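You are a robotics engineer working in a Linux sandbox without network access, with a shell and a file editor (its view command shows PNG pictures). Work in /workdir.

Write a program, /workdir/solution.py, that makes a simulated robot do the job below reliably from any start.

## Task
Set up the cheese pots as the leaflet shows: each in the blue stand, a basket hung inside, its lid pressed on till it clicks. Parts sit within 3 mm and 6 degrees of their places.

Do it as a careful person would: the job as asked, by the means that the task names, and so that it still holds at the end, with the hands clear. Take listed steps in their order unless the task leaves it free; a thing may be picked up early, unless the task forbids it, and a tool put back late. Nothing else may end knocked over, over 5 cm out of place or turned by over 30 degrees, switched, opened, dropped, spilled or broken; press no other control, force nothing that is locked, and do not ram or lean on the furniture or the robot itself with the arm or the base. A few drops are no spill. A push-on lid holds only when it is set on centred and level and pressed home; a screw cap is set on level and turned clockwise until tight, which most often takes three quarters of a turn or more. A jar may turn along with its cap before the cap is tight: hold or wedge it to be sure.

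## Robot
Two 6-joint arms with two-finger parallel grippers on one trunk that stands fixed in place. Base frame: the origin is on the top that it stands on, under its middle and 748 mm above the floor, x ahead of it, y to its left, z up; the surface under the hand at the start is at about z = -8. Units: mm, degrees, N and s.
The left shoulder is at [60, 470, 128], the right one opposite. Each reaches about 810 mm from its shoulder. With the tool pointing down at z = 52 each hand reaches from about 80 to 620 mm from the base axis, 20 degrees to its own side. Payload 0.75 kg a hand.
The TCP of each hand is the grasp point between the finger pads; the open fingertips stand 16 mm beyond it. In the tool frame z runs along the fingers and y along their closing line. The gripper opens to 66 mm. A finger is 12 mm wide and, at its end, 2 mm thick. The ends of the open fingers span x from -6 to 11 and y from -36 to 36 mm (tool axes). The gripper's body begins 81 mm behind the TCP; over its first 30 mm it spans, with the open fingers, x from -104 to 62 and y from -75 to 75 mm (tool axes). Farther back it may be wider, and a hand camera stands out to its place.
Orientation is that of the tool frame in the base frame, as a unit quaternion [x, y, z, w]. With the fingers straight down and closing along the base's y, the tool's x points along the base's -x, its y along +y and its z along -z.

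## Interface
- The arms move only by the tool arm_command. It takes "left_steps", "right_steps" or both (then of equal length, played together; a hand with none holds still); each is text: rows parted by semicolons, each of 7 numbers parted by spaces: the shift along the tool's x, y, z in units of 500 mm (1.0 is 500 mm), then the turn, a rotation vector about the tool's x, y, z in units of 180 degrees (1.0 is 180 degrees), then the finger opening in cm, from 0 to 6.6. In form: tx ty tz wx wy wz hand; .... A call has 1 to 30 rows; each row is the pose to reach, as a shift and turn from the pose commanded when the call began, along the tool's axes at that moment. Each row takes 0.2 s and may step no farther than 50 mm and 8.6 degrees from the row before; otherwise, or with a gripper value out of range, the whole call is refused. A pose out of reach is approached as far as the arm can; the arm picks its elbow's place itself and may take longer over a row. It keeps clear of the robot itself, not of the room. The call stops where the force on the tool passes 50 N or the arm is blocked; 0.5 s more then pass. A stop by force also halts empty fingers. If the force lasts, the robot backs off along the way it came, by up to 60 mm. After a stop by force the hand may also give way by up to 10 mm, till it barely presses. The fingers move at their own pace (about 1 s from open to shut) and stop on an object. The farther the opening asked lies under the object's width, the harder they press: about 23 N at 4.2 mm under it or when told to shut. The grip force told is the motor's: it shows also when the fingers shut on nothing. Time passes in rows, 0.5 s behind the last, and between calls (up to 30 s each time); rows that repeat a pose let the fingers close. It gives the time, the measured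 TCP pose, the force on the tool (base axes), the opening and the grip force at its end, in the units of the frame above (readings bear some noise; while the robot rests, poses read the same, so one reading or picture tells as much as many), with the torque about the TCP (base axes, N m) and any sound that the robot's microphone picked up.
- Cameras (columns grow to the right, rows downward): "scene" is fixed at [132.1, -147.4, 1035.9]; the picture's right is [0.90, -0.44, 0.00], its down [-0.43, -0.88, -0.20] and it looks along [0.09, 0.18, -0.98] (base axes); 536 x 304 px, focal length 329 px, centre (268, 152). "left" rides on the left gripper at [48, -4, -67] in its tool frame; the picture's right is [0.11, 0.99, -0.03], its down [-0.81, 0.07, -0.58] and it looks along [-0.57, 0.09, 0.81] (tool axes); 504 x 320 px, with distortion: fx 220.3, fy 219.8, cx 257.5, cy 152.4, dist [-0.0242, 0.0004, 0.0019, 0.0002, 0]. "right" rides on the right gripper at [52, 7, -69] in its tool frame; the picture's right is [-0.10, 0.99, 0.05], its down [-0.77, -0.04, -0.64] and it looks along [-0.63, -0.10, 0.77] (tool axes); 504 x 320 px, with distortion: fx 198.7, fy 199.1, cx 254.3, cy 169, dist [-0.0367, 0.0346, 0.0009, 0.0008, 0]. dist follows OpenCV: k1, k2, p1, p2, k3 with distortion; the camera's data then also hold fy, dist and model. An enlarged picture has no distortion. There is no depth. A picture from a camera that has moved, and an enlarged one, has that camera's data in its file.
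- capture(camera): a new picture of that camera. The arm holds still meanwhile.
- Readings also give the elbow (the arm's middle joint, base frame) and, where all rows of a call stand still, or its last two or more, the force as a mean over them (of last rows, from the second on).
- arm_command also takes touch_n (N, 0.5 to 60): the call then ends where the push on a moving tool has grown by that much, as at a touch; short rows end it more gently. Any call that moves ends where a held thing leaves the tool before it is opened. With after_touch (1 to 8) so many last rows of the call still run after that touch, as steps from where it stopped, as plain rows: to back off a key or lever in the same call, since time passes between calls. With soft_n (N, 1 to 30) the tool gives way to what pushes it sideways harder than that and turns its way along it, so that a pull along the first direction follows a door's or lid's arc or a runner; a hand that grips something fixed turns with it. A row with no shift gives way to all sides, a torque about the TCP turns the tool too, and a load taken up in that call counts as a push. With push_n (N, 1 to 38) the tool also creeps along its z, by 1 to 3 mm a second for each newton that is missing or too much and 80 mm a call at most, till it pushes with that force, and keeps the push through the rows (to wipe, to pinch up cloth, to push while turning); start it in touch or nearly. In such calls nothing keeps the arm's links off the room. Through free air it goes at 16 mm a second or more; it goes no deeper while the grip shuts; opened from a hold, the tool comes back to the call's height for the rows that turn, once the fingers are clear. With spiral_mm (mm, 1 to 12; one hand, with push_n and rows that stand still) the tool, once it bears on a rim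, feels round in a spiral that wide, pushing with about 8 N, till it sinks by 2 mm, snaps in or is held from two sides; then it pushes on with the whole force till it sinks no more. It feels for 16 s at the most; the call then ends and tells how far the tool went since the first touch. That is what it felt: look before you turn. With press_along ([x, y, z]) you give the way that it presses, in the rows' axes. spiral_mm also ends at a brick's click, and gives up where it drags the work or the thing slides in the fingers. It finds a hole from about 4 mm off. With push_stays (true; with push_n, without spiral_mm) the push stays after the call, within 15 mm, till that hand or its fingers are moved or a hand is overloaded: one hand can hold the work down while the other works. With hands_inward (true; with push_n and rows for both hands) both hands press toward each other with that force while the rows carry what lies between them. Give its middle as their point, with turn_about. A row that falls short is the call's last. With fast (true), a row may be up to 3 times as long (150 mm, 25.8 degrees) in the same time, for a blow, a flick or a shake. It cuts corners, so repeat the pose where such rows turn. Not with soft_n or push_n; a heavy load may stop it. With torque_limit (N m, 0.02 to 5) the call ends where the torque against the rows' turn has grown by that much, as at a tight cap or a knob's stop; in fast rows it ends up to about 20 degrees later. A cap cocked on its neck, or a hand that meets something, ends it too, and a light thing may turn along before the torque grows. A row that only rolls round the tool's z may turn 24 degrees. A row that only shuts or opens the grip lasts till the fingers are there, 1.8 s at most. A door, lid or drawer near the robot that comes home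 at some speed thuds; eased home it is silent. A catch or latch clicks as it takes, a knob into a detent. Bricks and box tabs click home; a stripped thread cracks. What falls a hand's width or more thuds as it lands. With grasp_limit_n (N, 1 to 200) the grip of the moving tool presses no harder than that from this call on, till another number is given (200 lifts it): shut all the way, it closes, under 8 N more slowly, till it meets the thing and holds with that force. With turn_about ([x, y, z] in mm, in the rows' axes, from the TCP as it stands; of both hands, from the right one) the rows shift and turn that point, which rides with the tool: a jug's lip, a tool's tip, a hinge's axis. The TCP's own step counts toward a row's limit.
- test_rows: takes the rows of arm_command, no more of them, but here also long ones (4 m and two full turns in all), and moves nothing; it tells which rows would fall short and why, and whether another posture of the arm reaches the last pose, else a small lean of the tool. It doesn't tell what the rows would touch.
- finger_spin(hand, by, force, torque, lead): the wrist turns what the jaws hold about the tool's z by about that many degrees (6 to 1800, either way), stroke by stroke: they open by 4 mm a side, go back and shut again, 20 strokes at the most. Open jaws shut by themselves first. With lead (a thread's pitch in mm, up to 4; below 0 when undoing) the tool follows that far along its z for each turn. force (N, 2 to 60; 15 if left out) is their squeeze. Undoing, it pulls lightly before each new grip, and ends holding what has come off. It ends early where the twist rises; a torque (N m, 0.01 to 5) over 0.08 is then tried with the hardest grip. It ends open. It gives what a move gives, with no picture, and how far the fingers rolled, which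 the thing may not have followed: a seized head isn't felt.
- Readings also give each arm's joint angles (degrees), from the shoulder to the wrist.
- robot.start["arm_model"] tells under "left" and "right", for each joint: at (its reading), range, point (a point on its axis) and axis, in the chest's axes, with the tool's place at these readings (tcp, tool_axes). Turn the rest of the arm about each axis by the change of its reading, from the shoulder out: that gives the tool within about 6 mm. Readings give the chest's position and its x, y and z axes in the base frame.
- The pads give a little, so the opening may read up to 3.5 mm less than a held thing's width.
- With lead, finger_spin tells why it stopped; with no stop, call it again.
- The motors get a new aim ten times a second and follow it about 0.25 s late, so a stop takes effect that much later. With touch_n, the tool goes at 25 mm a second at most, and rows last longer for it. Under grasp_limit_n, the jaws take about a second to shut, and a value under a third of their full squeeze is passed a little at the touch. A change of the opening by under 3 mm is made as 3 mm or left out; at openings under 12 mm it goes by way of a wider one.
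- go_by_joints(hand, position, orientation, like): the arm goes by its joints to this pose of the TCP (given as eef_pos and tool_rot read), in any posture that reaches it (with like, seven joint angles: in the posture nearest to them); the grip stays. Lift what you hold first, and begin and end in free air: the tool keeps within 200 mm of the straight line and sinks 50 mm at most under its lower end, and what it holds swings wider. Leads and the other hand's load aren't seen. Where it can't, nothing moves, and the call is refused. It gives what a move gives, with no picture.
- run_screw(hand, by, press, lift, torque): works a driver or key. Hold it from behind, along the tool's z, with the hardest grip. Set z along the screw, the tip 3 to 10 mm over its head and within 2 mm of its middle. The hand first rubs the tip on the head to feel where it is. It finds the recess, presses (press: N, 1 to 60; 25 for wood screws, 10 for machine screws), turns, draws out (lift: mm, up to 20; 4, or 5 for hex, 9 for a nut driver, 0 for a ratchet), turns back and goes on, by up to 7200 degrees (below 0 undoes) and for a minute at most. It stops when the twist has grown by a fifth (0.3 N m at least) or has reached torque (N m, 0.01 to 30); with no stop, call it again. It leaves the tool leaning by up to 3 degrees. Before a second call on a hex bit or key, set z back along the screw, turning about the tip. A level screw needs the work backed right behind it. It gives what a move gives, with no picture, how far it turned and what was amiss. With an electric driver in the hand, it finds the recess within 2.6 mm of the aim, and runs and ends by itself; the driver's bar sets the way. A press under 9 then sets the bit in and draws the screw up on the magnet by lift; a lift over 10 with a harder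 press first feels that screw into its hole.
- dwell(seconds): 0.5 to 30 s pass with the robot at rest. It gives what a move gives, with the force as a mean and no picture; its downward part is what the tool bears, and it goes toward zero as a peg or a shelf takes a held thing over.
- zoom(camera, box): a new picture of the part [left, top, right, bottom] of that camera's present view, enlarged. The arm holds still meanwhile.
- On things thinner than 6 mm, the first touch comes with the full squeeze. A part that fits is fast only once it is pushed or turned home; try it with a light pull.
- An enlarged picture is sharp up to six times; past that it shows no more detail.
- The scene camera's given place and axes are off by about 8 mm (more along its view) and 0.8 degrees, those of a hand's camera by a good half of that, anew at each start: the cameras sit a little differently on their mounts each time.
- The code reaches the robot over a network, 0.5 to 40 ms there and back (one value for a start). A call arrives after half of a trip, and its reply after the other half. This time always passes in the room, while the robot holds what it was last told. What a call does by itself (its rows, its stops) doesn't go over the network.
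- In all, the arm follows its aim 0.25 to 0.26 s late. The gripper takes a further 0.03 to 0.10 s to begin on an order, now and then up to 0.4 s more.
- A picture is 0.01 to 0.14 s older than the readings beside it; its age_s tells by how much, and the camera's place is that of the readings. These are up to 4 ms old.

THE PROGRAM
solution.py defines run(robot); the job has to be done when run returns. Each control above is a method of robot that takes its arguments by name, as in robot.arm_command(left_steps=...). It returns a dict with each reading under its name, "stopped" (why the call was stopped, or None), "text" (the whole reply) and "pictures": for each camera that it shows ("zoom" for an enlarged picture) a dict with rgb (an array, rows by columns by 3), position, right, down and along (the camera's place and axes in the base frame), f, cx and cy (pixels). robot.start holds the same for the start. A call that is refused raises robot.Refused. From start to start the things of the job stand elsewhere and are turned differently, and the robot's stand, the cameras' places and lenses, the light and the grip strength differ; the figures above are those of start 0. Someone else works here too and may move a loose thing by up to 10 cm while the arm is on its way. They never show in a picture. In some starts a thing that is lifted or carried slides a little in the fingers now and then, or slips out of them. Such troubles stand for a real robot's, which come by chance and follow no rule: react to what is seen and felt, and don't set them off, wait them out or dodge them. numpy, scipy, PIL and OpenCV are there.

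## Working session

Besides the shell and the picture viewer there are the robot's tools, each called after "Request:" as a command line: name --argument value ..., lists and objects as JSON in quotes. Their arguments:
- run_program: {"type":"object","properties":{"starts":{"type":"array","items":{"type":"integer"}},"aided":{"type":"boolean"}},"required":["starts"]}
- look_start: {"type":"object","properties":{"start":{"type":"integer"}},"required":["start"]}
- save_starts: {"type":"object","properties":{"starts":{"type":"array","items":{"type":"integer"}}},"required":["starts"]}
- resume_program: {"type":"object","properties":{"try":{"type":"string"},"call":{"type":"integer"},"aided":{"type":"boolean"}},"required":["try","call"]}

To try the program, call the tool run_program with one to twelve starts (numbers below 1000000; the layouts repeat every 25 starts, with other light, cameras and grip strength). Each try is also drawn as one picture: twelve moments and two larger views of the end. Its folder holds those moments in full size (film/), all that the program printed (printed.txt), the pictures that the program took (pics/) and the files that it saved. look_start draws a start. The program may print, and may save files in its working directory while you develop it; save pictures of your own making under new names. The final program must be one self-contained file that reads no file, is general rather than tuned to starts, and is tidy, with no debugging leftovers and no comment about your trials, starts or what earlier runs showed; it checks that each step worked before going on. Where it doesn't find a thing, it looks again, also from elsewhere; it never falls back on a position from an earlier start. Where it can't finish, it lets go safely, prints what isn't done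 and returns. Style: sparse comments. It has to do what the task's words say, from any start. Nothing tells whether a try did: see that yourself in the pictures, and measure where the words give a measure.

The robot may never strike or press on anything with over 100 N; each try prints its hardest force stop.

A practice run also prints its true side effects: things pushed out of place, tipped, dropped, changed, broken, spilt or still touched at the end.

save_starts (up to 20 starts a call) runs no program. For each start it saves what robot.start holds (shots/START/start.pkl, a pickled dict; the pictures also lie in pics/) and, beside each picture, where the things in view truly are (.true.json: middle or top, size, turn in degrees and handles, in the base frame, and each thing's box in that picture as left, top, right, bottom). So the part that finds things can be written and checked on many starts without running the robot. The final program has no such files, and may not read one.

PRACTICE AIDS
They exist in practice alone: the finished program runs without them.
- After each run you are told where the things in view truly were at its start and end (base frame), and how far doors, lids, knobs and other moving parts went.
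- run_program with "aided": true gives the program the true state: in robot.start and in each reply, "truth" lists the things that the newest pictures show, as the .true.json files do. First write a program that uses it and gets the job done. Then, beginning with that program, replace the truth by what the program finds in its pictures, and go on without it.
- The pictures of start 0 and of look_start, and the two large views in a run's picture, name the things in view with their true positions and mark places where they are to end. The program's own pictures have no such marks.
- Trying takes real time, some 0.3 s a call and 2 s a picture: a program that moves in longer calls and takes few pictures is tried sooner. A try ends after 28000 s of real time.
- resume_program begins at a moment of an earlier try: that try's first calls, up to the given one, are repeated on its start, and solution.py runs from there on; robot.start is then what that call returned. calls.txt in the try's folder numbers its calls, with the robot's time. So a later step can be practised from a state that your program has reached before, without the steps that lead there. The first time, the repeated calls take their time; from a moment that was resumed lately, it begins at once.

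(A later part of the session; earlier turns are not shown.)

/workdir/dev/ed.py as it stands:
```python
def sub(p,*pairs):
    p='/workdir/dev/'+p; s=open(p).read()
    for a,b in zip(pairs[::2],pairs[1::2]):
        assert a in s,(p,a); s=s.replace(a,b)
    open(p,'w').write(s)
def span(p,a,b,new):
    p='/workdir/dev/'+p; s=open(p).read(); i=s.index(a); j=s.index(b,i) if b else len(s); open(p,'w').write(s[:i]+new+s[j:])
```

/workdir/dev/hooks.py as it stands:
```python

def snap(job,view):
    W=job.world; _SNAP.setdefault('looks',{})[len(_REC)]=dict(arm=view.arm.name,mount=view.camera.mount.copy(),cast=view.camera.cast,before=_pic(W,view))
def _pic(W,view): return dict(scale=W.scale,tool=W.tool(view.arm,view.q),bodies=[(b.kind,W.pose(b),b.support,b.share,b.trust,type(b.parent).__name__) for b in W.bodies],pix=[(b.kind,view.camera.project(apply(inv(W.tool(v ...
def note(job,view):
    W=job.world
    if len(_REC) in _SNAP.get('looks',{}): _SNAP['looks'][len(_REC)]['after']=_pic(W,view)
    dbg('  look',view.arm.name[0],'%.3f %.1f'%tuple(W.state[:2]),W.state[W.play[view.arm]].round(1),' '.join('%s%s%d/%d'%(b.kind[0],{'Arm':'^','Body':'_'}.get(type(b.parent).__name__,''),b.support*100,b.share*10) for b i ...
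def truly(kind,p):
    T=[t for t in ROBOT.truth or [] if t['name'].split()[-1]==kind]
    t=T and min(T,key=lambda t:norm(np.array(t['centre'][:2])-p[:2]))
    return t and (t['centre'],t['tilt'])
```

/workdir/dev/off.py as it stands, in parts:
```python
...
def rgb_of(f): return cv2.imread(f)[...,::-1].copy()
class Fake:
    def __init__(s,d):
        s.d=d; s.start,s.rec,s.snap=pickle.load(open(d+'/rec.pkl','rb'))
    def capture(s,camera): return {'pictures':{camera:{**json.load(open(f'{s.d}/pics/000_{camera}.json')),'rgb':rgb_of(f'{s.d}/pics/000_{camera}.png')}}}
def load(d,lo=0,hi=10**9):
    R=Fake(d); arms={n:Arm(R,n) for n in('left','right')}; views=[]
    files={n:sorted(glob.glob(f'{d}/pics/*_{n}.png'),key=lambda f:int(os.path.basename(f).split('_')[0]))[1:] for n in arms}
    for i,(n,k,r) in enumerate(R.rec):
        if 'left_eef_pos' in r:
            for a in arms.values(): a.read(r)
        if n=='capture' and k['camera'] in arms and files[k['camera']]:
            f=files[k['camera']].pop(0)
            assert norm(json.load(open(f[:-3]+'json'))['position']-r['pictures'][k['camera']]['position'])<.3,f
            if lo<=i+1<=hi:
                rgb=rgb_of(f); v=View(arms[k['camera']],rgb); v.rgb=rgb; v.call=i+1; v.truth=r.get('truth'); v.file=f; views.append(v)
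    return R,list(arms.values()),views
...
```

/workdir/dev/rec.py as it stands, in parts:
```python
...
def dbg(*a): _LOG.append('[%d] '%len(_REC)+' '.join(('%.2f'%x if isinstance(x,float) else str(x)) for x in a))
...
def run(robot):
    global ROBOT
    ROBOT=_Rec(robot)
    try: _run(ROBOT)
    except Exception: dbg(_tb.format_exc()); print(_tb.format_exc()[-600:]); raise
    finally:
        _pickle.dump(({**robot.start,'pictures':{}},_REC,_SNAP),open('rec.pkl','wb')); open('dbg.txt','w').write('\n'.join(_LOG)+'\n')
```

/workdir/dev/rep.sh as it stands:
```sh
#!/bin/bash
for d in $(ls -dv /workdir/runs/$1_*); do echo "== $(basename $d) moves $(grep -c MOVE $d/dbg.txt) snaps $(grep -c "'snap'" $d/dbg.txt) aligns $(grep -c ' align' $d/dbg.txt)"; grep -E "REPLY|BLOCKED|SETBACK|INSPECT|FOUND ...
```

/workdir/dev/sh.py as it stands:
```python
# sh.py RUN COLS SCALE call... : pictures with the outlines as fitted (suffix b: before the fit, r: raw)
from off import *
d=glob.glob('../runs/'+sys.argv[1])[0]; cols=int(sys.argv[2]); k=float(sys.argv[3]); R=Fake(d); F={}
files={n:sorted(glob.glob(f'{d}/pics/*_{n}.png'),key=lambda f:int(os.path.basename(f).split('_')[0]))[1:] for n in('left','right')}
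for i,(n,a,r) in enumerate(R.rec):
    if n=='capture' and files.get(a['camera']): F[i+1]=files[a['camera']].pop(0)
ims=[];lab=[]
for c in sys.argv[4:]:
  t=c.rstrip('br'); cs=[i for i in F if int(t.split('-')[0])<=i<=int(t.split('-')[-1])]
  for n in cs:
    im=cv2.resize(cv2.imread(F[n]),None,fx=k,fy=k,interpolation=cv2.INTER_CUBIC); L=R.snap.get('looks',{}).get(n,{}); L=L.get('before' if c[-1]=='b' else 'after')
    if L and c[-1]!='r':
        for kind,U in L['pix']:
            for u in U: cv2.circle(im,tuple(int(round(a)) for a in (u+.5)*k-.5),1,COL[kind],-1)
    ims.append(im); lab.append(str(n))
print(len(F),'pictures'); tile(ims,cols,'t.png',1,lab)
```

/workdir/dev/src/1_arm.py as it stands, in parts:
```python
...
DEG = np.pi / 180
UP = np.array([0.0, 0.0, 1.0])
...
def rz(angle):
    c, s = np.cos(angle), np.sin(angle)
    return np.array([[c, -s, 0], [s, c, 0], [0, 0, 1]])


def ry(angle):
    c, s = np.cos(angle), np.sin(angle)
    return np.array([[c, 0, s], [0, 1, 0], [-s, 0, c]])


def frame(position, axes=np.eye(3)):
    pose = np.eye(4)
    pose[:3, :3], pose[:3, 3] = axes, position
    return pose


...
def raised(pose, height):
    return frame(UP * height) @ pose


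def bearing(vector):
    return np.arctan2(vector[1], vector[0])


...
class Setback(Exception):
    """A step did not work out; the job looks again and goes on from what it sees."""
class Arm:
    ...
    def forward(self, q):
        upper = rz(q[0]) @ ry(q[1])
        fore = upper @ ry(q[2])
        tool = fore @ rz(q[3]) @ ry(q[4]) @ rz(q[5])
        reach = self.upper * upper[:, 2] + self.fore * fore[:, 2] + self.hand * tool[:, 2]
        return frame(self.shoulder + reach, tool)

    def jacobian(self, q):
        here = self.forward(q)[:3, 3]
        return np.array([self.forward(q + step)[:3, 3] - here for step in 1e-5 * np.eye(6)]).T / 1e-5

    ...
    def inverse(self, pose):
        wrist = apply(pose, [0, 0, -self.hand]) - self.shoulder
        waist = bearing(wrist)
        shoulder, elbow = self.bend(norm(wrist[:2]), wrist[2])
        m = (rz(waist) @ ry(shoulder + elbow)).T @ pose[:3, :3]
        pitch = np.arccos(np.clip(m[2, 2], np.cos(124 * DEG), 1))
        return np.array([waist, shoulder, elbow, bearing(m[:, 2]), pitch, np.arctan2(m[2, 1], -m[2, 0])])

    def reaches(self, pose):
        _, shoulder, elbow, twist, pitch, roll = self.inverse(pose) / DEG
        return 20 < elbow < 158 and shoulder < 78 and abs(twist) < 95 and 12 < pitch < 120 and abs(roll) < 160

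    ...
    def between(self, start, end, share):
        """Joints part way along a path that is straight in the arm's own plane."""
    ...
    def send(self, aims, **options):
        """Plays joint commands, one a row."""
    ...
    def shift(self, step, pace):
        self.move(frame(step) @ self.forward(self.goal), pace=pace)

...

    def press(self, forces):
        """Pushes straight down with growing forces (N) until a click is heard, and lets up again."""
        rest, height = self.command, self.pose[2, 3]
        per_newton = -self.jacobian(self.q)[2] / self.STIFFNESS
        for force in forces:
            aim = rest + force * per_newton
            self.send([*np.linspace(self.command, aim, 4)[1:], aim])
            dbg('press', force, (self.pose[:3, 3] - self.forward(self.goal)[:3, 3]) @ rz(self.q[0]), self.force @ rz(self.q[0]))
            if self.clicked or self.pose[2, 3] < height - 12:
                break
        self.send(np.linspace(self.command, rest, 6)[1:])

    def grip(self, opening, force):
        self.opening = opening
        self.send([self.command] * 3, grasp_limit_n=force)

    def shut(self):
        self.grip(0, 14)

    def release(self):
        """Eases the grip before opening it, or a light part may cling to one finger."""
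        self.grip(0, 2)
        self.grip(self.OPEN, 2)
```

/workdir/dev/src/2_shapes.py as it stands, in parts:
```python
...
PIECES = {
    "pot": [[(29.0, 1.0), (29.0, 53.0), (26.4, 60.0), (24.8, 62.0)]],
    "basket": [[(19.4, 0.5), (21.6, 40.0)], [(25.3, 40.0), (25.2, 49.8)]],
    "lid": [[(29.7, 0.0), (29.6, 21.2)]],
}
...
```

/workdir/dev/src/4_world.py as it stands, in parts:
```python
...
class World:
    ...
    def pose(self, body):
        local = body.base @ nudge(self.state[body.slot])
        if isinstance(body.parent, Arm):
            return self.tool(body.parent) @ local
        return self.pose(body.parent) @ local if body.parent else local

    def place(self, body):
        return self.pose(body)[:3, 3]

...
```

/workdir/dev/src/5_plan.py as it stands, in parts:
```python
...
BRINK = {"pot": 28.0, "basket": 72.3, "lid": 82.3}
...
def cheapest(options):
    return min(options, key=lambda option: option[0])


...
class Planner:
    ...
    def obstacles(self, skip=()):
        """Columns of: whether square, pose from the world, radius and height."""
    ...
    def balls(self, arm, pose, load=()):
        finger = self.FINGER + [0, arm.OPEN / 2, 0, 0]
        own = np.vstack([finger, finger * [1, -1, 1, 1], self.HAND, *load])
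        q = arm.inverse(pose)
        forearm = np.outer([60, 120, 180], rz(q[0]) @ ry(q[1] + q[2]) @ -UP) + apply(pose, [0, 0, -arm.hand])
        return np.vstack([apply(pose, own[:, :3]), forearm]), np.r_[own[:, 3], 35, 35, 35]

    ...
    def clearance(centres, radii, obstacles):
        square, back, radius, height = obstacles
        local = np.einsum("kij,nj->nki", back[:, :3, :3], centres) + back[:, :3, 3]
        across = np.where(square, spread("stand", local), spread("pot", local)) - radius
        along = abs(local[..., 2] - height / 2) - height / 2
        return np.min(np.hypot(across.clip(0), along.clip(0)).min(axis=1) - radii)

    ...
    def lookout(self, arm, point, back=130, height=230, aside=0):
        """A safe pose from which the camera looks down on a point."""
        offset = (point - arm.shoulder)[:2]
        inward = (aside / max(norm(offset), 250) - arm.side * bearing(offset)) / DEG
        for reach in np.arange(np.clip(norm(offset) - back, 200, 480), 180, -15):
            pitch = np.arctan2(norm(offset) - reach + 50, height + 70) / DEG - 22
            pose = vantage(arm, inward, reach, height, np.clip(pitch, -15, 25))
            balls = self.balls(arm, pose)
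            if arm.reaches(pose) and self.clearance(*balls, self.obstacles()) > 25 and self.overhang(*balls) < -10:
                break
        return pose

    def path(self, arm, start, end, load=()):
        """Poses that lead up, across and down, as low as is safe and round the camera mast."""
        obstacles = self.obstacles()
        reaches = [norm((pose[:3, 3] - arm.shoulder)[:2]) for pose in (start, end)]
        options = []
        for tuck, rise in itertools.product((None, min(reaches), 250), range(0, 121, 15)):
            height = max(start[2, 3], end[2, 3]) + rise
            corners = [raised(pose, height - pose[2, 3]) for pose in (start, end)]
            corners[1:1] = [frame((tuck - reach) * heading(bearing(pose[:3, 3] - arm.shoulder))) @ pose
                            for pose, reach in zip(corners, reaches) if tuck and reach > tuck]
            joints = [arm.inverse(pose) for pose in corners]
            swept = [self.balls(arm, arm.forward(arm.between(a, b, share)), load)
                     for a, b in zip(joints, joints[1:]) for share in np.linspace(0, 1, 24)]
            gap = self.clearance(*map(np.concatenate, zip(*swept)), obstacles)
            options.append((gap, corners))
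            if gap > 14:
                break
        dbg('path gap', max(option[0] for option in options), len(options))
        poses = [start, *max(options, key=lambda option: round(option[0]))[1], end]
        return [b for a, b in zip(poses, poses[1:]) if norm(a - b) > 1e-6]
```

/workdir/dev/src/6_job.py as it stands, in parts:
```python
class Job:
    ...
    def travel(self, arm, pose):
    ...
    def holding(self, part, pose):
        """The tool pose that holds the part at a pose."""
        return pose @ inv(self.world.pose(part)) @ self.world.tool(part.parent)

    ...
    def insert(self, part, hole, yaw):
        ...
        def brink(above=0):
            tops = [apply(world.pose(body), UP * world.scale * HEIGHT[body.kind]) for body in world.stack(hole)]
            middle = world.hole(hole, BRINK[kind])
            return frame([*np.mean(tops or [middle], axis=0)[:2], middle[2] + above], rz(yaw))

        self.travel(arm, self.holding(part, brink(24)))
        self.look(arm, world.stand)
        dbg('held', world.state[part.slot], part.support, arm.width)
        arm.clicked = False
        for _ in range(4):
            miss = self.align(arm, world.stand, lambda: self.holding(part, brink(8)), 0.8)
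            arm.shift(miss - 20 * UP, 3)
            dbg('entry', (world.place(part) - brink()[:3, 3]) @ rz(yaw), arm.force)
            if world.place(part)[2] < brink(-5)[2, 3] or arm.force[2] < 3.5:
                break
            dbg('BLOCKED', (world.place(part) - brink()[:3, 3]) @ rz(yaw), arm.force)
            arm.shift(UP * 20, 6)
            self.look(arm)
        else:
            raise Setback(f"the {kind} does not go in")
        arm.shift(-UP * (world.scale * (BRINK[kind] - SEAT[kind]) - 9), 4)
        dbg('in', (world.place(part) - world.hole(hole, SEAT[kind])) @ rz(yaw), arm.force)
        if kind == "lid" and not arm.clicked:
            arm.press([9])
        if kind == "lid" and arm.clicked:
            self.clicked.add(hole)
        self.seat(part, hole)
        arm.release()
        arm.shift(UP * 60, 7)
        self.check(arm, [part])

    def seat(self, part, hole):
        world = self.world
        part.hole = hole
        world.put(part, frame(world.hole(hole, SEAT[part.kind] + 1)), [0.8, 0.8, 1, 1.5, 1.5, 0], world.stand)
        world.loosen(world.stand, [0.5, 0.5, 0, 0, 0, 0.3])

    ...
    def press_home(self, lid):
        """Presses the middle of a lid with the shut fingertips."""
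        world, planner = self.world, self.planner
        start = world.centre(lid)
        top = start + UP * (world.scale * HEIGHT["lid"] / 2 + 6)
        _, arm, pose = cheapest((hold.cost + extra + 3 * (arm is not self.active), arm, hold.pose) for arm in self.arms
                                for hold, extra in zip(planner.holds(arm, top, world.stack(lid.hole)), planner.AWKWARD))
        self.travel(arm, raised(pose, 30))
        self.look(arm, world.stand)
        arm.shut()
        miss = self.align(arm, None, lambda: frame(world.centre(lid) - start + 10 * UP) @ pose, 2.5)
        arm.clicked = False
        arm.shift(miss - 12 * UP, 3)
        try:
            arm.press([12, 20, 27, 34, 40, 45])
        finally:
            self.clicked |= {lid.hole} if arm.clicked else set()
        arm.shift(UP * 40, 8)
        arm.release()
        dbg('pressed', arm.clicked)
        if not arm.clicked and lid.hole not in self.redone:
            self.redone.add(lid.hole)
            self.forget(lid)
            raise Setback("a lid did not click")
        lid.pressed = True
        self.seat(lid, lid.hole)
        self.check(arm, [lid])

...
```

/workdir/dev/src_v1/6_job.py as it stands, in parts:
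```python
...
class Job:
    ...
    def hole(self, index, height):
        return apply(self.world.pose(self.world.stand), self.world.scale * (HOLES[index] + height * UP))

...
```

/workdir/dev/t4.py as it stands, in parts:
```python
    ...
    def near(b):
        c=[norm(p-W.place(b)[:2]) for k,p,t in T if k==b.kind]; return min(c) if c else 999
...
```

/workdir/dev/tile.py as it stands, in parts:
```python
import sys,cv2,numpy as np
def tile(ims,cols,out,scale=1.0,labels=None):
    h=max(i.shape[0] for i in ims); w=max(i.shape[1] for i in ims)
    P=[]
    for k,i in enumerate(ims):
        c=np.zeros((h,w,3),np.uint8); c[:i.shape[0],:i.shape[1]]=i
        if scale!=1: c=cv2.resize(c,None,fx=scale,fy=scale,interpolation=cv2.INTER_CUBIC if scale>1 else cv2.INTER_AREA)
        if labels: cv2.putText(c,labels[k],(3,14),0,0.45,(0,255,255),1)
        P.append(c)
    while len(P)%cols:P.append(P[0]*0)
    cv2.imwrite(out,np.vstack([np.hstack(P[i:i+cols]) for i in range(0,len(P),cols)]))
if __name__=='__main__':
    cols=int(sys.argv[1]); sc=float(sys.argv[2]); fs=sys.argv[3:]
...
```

```bash
cd /workdir/dev; cat > rp.py <<'E'
# deterministic replay of the current src against a recorded run: replay(dir, upto) -> Job (stops before call upto+1)
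from off import *
import off
class Halt(BaseException): pass
class Replay:
    class Refused(Exception): pass
    def __init__(s,d,upto):
        s.start,s.rec,s.snap=pickle.load(open(d+'/rec.pkl','rb')); s.i=0; s.upto=upto; s.truth=None
        s.files={n:sorted(glob.glob(f'{d}/pics/*_{n}.png'),key=lambda f:int(os.path.basename(f).split('_')[0]))[1:] for n in('left','right')}
    def __getattr__(s,n):
        if n.startswith('__'): raise AttributeError(n)
        def call(**k):
            if s.i>=min(s.upto,len(s.rec)): raise Halt
            m,a,r=s.rec[s.i]; s.i+=1
            if m!=n or set(a)!=set(k): print('DIVERGED at',s.i); raise Halt
            if n=='capture':
                if not s.files[k['camera']]: print('NO PICS at',s.i); raise Halt
                r={**r,'pictures':{k['camera']:{**r['pictures'][k['camera']],'rgb':rgb_of(s.files[k['camera']].pop(0))}}}
            s.truth=r.get('truth') or s.truth
            return r
        return call
def replay(d,upto,hook=None):
    d=glob.glob('/workdir/runs/'+d)[0]; R=Replay(d,upto); keep=off.dbg
    off.snap=off.note=off.truly=off.dbg=lambda *a:None
    job=Job(R); job.R=R; job.views={}
    v0=job.view
    def view(arm):
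        v=v0(arm); v.call=R.i; v.rgb=np.uint8(np.round(np.exp(v.image)-25)); v.truth=R.truth; job.views[R.i]=v; return v
    job.view=view
    if hook: hook(job)
    try: job.run()
    except Halt: pass
    off.dbg=keep; del job.view
    return job
E
cat > t8.py <<'E'
from rp import *
def hook(job):
    P=job.planner; p0=P.path
    def path(arm,start,end,load=()):
        out=p0(arm,start,end,load); ob=P.obstacles()
        J=[arm.inverse(p) for p in [start]+out]; worst=[]
        for k,(a,b) in enumerate(zip(J,J[1:])):
            for sh in np.linspace(0,1,24):
                c,r=P.balls(arm,arm.forward(arm.between(a,b,sh)),load)
                for o in (1,2,3):
                    g=[P.clearance(c[i:i+1],r[i],[col[o:o+1] for col in ob]) for i in range(21)]; i=np.argmin(g); worst.append((g[i],k,sh,o,i,c[i]))
        w=min(worst,key=lambda w:w[0])
        if w[0]<8: print(job.R.i,arm.name,[p[:3,3].round() for p in [start]+out],w)
        return out
    P.path=path
replay('021_start20',140,hook)
E
OMP_NUM_THREADS=1 python3 t8.py; python3 - <<'E'
import pickle
st,rec,snap=pickle.load(open('/workdir/runs/021_start16/rec.pkl','rb'))
for c in (227,229,242,460):
    print(c,[ (t['name'][-3:],t['centre'],t['foot_top_z'],t['tilt']) for t in rec[c-1][2].get('truth') or [] if abs(t['centre'][0]-260)<5 and abs(t['centre'][1]+31)<5])
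E
```

```text
115 left [array([ 94., 287.,  81.]), array([ 94., 287., 104.]), array([ 61., 284., 104.]), array([  61., -120.,  104.])] (np.float64(-15.840760796488873), 2, np.float64(0.7826086956521738), 2, np.int64(9), array([ 43.08,   2.69, 164.24]))
128 left [array([  62., -119.,  119.]), array([ 61., 220., 119.]), array([  2., 227., 119.]), array([-24., 119., 119.]), array([-24., 119., 110.])] (np.float64(-21.902943857626298), 0, np.float64(0.2608695652173913), 2, np.int64(9), array([ 36.95,   3.35, 179.36]))
137 left [array([-24., 119.,  85.]), array([-24., 119., 148.]), array([ 61., 109., 148.]), array([  62., -117.,  148.])] (np.float64(-28.0), 2, np.float64(0.6086956521739131), 2, np.int64(13), array([ 25.85,  13.17, 250.39]))
227 [('ket', [261.0, -30.0, 52.0], [27.0, 78.0], 0), ('pot', [261.0, -31.0, 36.0], [5.0, 68.0], 0), ('lid', [261.0, -31.0, 72.0], [61.0, 83.0], 0)]
229 [('ket', [261.0, -30.0, 52.0], [27.0, 78.0], 0), ('pot', [261.0, -31.0, 36.0], [5.0, 68.0], 0), ('lid', [261.0, -31.0, 72.0], [61.0, 83.0], 0)]
242 [('ket', [261.0, -31.0, 52.0], [27.0, 78.0], 0), ('pot', [261.0, -31.0, 36.0], [5.0, 68.0], 0), ('lid', [261.0, -31.0, 72.0], [61.0, 83.0], 0)]
460 [('ket', [261.0, -31.0, 52.0], [27.0, 78.0], 0), ('pot', [261.0, -31.0, 36.0], [4.0, 68.0], 0), ('lid', [261.0, -31.0, 72.0], [61.0, 83.0], 0)]
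```

View /workdir/runs/021_start20/film.png

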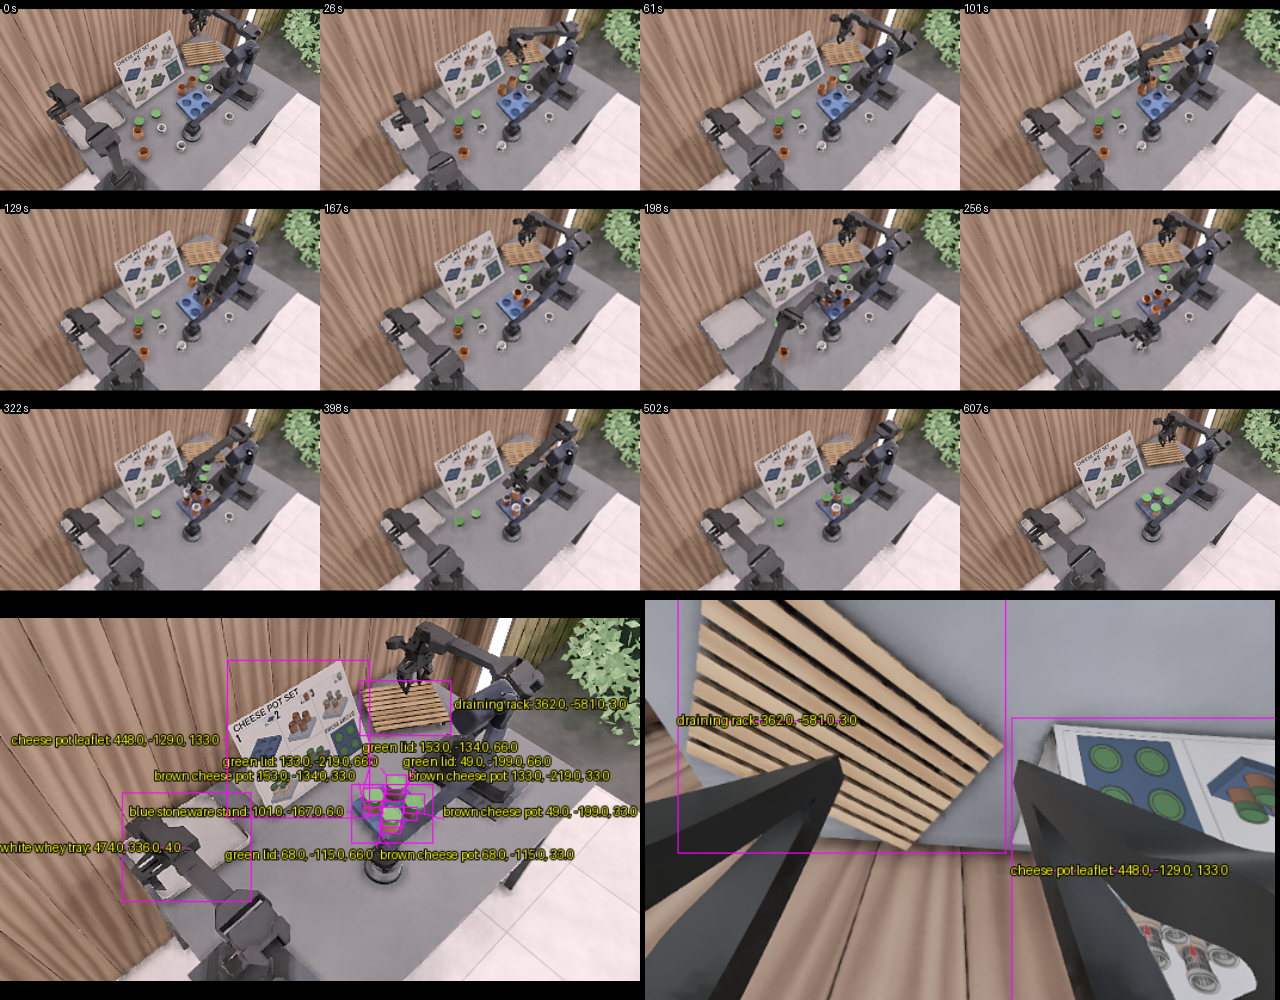

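```bash
cd /workdir/dev; grep -E "^\[50\] +trial" ../runs/021_start23/dbg.txt | tr -s ' ' | sort -k1,1 | awk '{print $NF, $0}' | sort -rn | head -5; grep -E "^\[50\] +trial" ../runs/021_start23/dbg.txt | head -1; grep -E "^\[(4[0-9]|50)\] +look" ../runs/021_start23/dbg.txt | tail -4; python3 sh.py 021_start23 3 1 44-50
```

```text
39.60 [50] trial [ 0. 0. -1.] -> [ 442.03 -381.25 22.37] [-0.03 -0.03 -1. ] 0.82 39.60
7.80 [50] trial [0. 0. 1.] -> [ 441.86 -382.89 28.03] [ 0. -0.05 1. ] 0.62 7.80
-18.40 [50] trial [-0.29 0.5 -0.82] -> [ 447.69 -385.01 9.89] [-0.18 0.17 -0.97] 0.51 -18.40
-18.60 [50] trial [ 0.29 0.5 -0.82] -> [ 446.31 -383. 10.55] [ 0.12 0.26 -0.96] 0.50 -18.60
-20.40 [50] trial [ 0.57 0. -0.82] -> [ 457.77 -382.79 19.15] [ 0.45 -0.11 -0.89] 0.49 -20.40
[50]    trial [0. 0. 1.] -> [ 441.86 -382.89   28.03] [ 0.   -0.05  1.  ] 0.62 7.80
[43]   look r 1.016 8.8 [-0.1  1.  -0.2 -0.6 -0.1 -0.4] b76/1 l100/1 p77/7
[46]   look r 1.016 8.9 [ 0.4 -0.1  0.3 -0.4  0.   0.1] s88/2 l92/8 l77/1 b90/10 l94/8 p87/9
[48]   look r 1.017 9.0 [ 0.   1.5 -0.3  0.   0.3  0.2] s97/0 b72/4 l94/6 p81/10
[50]   look r 1.017 9.1 [ 0.6  0.7  0.8 -0.2  0.3 -0.1] b64/4 p88/7
125 pictures
```

View /workdir/dev/t.png

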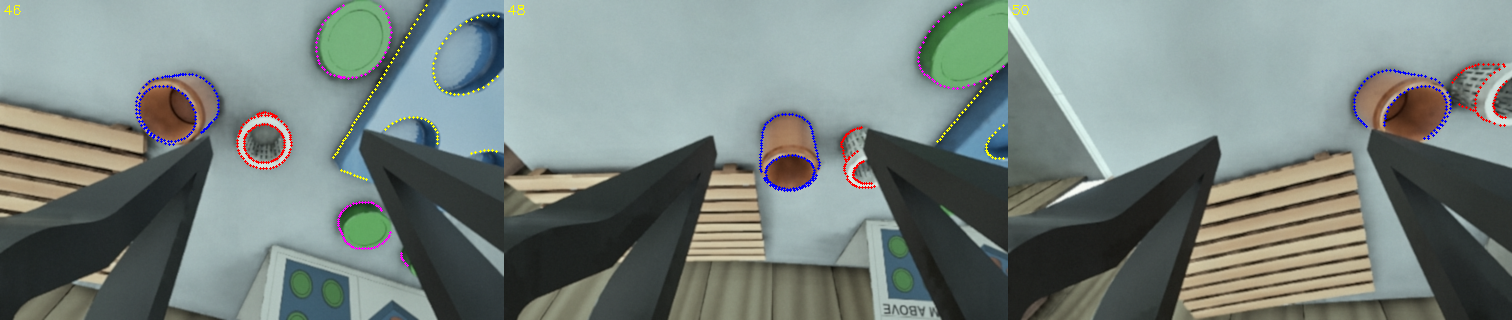

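```bash
cd /workdir/dev; python3 - <<'E'
from ed import *
span('src/1_arm.py','    def press(self','    def grip(self','''    def press(self):
        """Pushes straight down ever harder until a click is heard or the force limit is near."""
        rest, height, push = self.command, self.pose[2, 3], 0
        per_newton = -self.jacobian(self.q)[2] / self.STIFFNESS
        while not self.clicked and norm(self.force) < 44 and push < 70 and self.pose[2, 3] > height - 14:
            push += min(7, 0.55 * (48 - norm(self.force)))
            aim = rest + push * per_newton
            self.send([*np.linspace(self.command, aim, 4)[1:], aim])
            dbg('press', push, (self.pose[:3, 3] - self.forward(self.goal)[:3, 3]) @ rz(self.q[0]), self.force @ rz(self.q[0]))
        self.send(np.linspace(self.command, rest, 6)[1:])

''')
sub('src/6_job.py','''        if kind == "lid" and not arm.clicked:
            arm.press([9])
        if kind == "lid" and arm.clicked:
            self.clicked.add(hole)
        self.seat(part, hole)
        arm.release()
        arm.shift(UP * 60, 7)
''','''        self.seat(part, hole)
        arm.release()
        arm.shift(UP * 60, 7)
        if kind == "lid" and arm.clicked:
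            self.clicked.add(hole)
''','''        arm.clicked = False
        arm.shift(miss - 12 * UP, 3)
        try:
            arm.press([12, 20, 27, 34, 40, 45])
''','''        arm.clicked, lid.pressed = False, True
        try:
            arm.shift(miss - 12 * UP, 3)
            arm.press()
''','''        lid.pressed = True
        self.seat''','''        self.seat''')
sub('src/5_plan.py','/ DEG - 22','/ DEG - 26','np.clip(pitch, -15, 25)','np.clip(pitch, -18, 25)')
span('src/5_plan.py','    def path(self',None,'''    def path(self, arm, start, end, load=()):
        """Poses that lead up, across and down, as low as is safe and round the camera mast."""
        def sidestep(pose, front, tuck):
            poses, offset = [pose], (pose[:3, 3] - arm.shoulder) * [1, 1, 0]
            if norm(offset) > 420 and pose[0, 3] < front:
                poses.append(frame([front - pose[0, 3], 0, 0]) @ pose)
                offset[0] += front - pose[0, 3]
            if norm(offset) > tuck:
                poses.append(frame(offset * (tuck / norm(offset) - 1)) @ poses[-1])
            return poses

        obstacles, options = self.obstacles(), []
        for tuck, front, rise in itertools.product((900, 340, 250), (0, 140), range(0, 121, 15)):
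            height = max(start[2, 3], end[2, 3]) + rise
            out, back = (sidestep(raised(pose, height - pose[2, 3]), front, tuck) for pose in (start, end))
            corners = out + back[::-1]
            joints = [arm.inverse(pose) for pose in corners]
            gaps = np.array([self.clearance(*self.balls(arm, arm.forward(arm.between(a, b, share)), load), obstacles)
                             for a, b in zip(joints, joints[1:]) for share in np.linspace(0, 1, 24)])
            options.append((round(max(0, min(14, gaps[0] - 1, gaps[-1] - 1) - gaps.min()) + max(0, 14 - gaps.min())), corners, gaps.min()))
            if options[-1][0] == 0:
                break
        dbg('path gap', cheapest(options)[2], len(options))
        poses = [start, *cheapest(options)[1], end]
        return [b for a, b in zip(poses, poses[1:]) if norm(a - b) > 1e-6]
''')
sub('src/5_plan.py','round(max(0, min(14, gaps[0] - 1, gaps[-1] - 1) - gaps.min()) + max(0, 14 - gaps.min())), corners, gaps.min()','round(max(0, 14 - min(gaps)) / 2), corners, min(gaps)',
'gaps = np.array([self.clearance','gaps = [self.clearance','''                             for a, b in zip(joints, joints[1:]) for share in np.linspace(0, 1, 24)])''','''                    for a, b in zip(joints, joints[1:]) for share in np.linspace(0, 1, 24)]''')
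E
cat > x_drop.py <<'E'

# dev only: lets go of parts in mid carry to practise the recovery
_insert=Job.insert
def _dropping(self,part,hole,yaw):
    if not hasattr(self,'rng'): self.rng=np.random.default_rng(int(abs(ROBOT.start['left_eef_pos'][0])*10+abs(ROBOT.start['left_ft_force'][0])*1000)); self.n=dict.fromkeys(PIECES,0)
    self.n[part.kind]+=1
    if self.n[part.kind] not in DROPS[part.kind]: return _insert(self,part,hole,yaw)
    W,arm,r=self.world,part.parent,self.rng
    a,b=W.place(part),W.hole(hole,BRINK[part.kind]+24); p=a+(b-a)*r.uniform(.1,.9); p[2]=max(b[2],75)
    tilt=r.uniform(15,40)*DEG
    for t in (tilt,-tilt,0):
        T=self.holding(part,frame(p,rz(bearing(p-arm.shoulder))@ry(-t)))
        if arm.reaches(T): break
    self.travel(arm,T); arm.grip(66,14); arm.shift(UP*15,8); arm.shut(); dbg('DROP',part.kind,p,t/DEG)
    raise Setback('test drop')
Job.insert=_dropping
DROPS=dict(pot=(1,4),basket=(1,4),lid=(1,4))
E
./mk.sh hooks.py x_drop.py rec.py
```

```text
(no output)
```

Request:
run_program --starts '[1,2,3,4]' --aided true

```text
start 1: the program ran to its end; ended at 2550 s after 1142 calls; force stops 0; side effects: none; picture: runs/022_start1/film.png
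truly, at the start (base frame, mm): blue stoneware stand middle [293.0, -32.0, 7.0], turned -94.0 degrees; brown cheese pot middle [283.0, -247.0, 24.0], turned -170.0 degrees; white draining basket middle [136.0, 152.0, 18.0], turned 147.0 degrees; brown cheese pot middle [250.0, -361.0, 24.0], turned 157.0 degrees; white draining basket middle [397.0, 160.0, 18.0], turned -59.0 degrees; brown cheese pot middle [358.0, -338.0, 24.0], turned -93.0 degrees; white draining basket middle [231.0, 211.0, 18.0], turned 123.0 degrees; brown cheese pot middle [205.0, 340.0, 24.0], turned 65.0 degrees; white draining basket middle [477.0, 37.0, 18.0], turned 117.0 degrees; green lid middle [504.0, 146.0, 4.0], turned -7.0 degrees; green lid middle [437.0, 248.0, 4.0], turned -85.0 degrees; green lid middle [485.0, -79.0, 4.0], turned 0.0 degrees; green lid middle [469.0, -229.0, 4.0], turned 102.0 degrees; cheese pot leaflet middle [656.0, 3.0, 116.0], turned -89.0 degrees
truly, at the end (base frame, mm): blue stoneware stand middle [297.0, -36.0, 7.0], turned -94.0 degrees; brown cheese pot middle [249.0, -78.0, 34.0], turned -150.0 degrees; white draining basket middle [256.0, 11.0, 50.0], turned 171.0 degrees; brown cheese pot middle [255.0, 12.0, 34.0], turned -78.0 degrees; brown cheese pot middle [338.0, -84.0, 34.0], turned -58.0 degrees; brown cheese pot middle [343.0, 5.0, 34.0], turned 22.0 degrees; green lid middle [141.0, 25.0, 4.0], turned 67.0 degrees; green lid middle [343.0, 5.0, 68.0], turned -111.0 degrees; green lid middle [249.0, -78.0, 68.0], turned 23.0 degrees; green lid middle [338.0, -84.0, 68.0], turned 126.0 degrees; draining rack middle [592.0, -493.0, 4.0], turned -76.0 degrees; white whey tray middle [643.0, 462.0, 4.0], turned -91.0 degrees
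Setback: test drop
Setback: the pot is not where it was
Setback: test drop
Setback: test drop
Setback: the basket is not where it was
Setback: stopped in row 7 (left hand): the held thing left the tool; the commanded pose is now the measured one
Setback: test drop
Setback: test drop
Setback: test drop
Setback: the lid does not go in
Setback: the lid does not go in
Setback: the lid does not go in
Setback: the lid does not go in
Setback: the lid does not go in
Setback: the lid does not go in
Setback: the lid does not go in
Not done: 1 lid(s) not in place, 1 lid(s) not heard to click

start 2: the program ran to its end; ended at 1683 s after 802 calls; force stops 0; side effects: none; picture: runs/022_start2/film.png
truly, at the start (base frame, mm): blue stoneware stand middle [230.0, -80.0, 11.0], turned 0.0 degrees; brown cheese pot middle [421.0, -124.0, 28.0], turned -87.0 degrees; white draining basket middle [147.0, -345.0, 22.0], turned -157.0 degrees; brown cheese pot middle [93.0, 104.0, 28.0], turned -120.0 degrees; white draining basket middle [324.0, 205.0, 22.0], turned -54.0 degrees; brown cheese pot middle [386.0, -410.0, 28.0], turned -108.0 degrees; white draining basket middle [351.0, 139.0, 22.0], turned -148.0 degrees; brown cheese pot middle [277.0, -457.0, 28.0], turned -144.0 degrees; white draining basket middle [320.0, -302.0, 22.0], turned -125.0 degrees; green lid middle [410.0, 239.0, 7.0], turned 151.0 degrees; green lid middle [415.0, 11.0, 7.0], turned 152.0 degrees; green lid middle [426.0, -267.0, 7.0], turned -78.0 degrees; green lid middle [533.0, -373.0, 7.0], turned 59.0 degrees; cheese pot leaflet middle [623.0, -92.0, 124.0], turned -96.0 degrees; white whey tray middle [628.0, 369.0, 8.0], turned -93.0 degrees
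truly, at the end (base frame, mm): blue stoneware stand middle [230.0, -80.0, 11.0], turned 0.0 degrees; brown cheese pot middle [185.0, -35.0, 39.0], turned -178.0 degrees; white draining basket middle [186.0, -127.0, 55.0], turned -139.0 degrees; brown cheese pot middle [275.0, -34.0, 39.0], turned -100.0 degrees; brown cheese pot middle [185.0, -127.0, 39.0], turned -46.0 degrees; brown cheese pot middle [276.0, -126.0, 39.0], turned -93.0 degrees; white draining basket middle [276.0, -126.0, 55.0], turned -21.0 degrees; green lid middle [275.0, -34.0, 74.0], turned 118.0 degrees; green lid middle [185.0, -35.0, 74.0], turned -153.0 degrees; green lid middle [185.0, -127.0, 74.0], turned -37.0 degrees; green lid middle [276.0, -126.0, 74.0], turned -155.0 degrees; draining rack middle [554.0, -580.0, 7.0], turned -80.0 degrees; white whey tray middle [628.0, 369.0, 8.0], turned -93.0 degrees
Setback: test drop
Setback: the pot is not where it was
Setback: stopped in row 5 (left hand): the held thing left the tool; the commanded pose is now the measured one
Setback: test drop
Setback: test drop
Setback: stopped in row 7 (right hand): the held thing left the tool; the commanded pose is now the measured one
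Setback: test drop
Setback: test drop
Setback: test drop
Setback: the lid is not where it was
Done: all pots are set up.

start 3: the program ran to its end; ended at 1430 s after 673 calls; force stops 0; side effects: none; picture: runs/022_start3/film.png
truly, at the start (base frame, mm): blue stoneware stand middle [250.0, -34.0, 7.0], turned -94.0 degrees; brown cheese pot middle [211.0, 173.0, 24.0], turned -23.0 degrees; white draining basket middle [275.0, -196.0, 18.0], turned -82.0 degrees; brown cheese pot middle [303.0, -339.0, 24.0], turned -131.0 degrees; white draining basket middle [428.0, -30.0, 18.0], turned 40.0 degrees; brown cheese pot middle [99.0, -314.0, 24.0], turned -126.0 degrees; white draining basket middle [96.0, 270.0, 18.0], turned 151.0 degrees; brown cheese pot middle [56.0, -99.0, 24.0], turned -97.0 degrees; white draining basket middle [186.0, 319.0, 18.0], turned 176.0 degrees; green lid middle [426.0, 178.0, 3.0], turned -106.0 degrees; green lid middle [313.0, 288.0, 3.0], turned -134.0 degrees; green lid middle [399.0, -104.0, 3.0], turned -87.0 degrees; green lid middle [384.0, -218.0, 3.0], turned -71.0 degrees; cheese pot leaflet middle [589.0, 4.0, 128.0], turned -88.0 degrees
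truly, at the end (base frame, mm): blue stoneware stand middle [252.0, -33.0, 7.0], turned -95.0 degrees; brown cheese pot middle [301.0, 9.0, 35.0], turned -22.0 degrees; brown cheese pot middle [202.0, -75.0, 35.0], turned -91.0 degrees; brown cheese pot middle [293.0, -83.0, 35.0], turned -141.0 degrees; brown cheese pot middle [211.0, 17.0, 35.0], turned -137.0 degrees; green lid middle [211.0, 17.0, 70.0], turned 100.0 degrees; green lid middle [301.0, 9.0, 70.0], turned -161.0 degrees; green lid middle [202.0, -75.0, 70.0], turned -65.0 degrees; green lid middle [293.0, -83.0, 70.0], turned -50.0 degrees; white whey tray middle [524.0, 463.0, 3.0], turned -82.0 degrees; draining rack middle [588.0, -457.0, 2.0], turned -90.0 degrees
Setback: the pot is not where it was
Setback: test drop
Setback: test drop
Setback: test drop
Setback: test drop
Setback: the basket is not where it was
Setback: test drop
Setback: test drop
Done: all pots are set up.

start 4: the program ran to its end; ended at 1283 s after 629 calls; force stops 0; side effects: none; picture: runs/022_start4/film.png
truly, at the start (base frame, mm): blue stoneware stand middle [252.0, -143.0, 11.0], turned -97.0 degrees; brown cheese pot middle [163.0, 63.0, 28.0], turned 0.0 degrees; brown cheese pot middle [457.0, -196.0, 28.0], turned 139.0 degrees; white draining basket middle [213.0, 168.0, 22.0], turned 109.0 degrees; brown cheese pot middle [277.0, 32.0, 28.0], turned -168.0 degrees; white draining basket middle [411.0, 243.0, 22.0], turned 21.0 degrees; brown cheese pot middle [200.0, -438.0, 28.0], turned -51.0 degrees; white draining basket middle [429.0, -422.0, 22.0], turned -162.0 degrees; green lid middle [445.0, -90.0, 7.0], turned 45.0 degrees; green lid middle [305.0, 130.0,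 7.0], turned 67.0 degrees; green lid middle [126.0, -290.0, 7.0], turned 14.0 degrees; green lid middle [438.0, -328.0, 7.0], turned -99.0 degrees; draining rack middle [557.0, -633.0, 6.0], turned -91.0 degrees; cheese pot leaflet middle [624.0, -136.0, 137.0], turned -91.0 degrees
truly, at the end (base frame, mm): blue stoneware stand middle [253.0, -137.0, 11.0], turned -97.0 degrees; brown cheese pot middle [213.0, -85.0, 39.0], turned -114.0 degrees; brown cheese pot middle [201.0, -177.0, 39.0], turned 172.0 degrees; brown cheese pot middle [303.0, -97.0, 39.0], turned -177.0 degrees; brown cheese pot middle [292.0, -189.0, 39.0], turned -14.0 degrees; green lid middle [201.0, -177.0, 74.0], turned 84.0 degrees; green lid middle [213.0, -85.0, 74.0], turned 46.0 degrees; green lid middle [292.0, -189.0, 74.0], turned -51.0 degrees; green lid middle [303.0, -97.0, 74.0], turned 46.0 degrees; draining rack middle [557.0, -633.0, 6.0], turned -91.0 degrees; white whey tray middle [593.0, 329.0, 6.0], turned -82.0 degrees
Setback: test drop
Setback: test drop
Setback: test drop
Setback: missed the basket
Setback: missed the basket
Setback: stopped in row 4 (right hand): the held thing left the tool; the commanded pose is now the measured one
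Setback: stopped in row 4 (right hand): the held thing left the tool; the commanded pose is now the measured one
Setback: test drop
Setback: test drop
Setback: test drop
Setback: no way to take hold of the lid
Done: all pots are set up.
```

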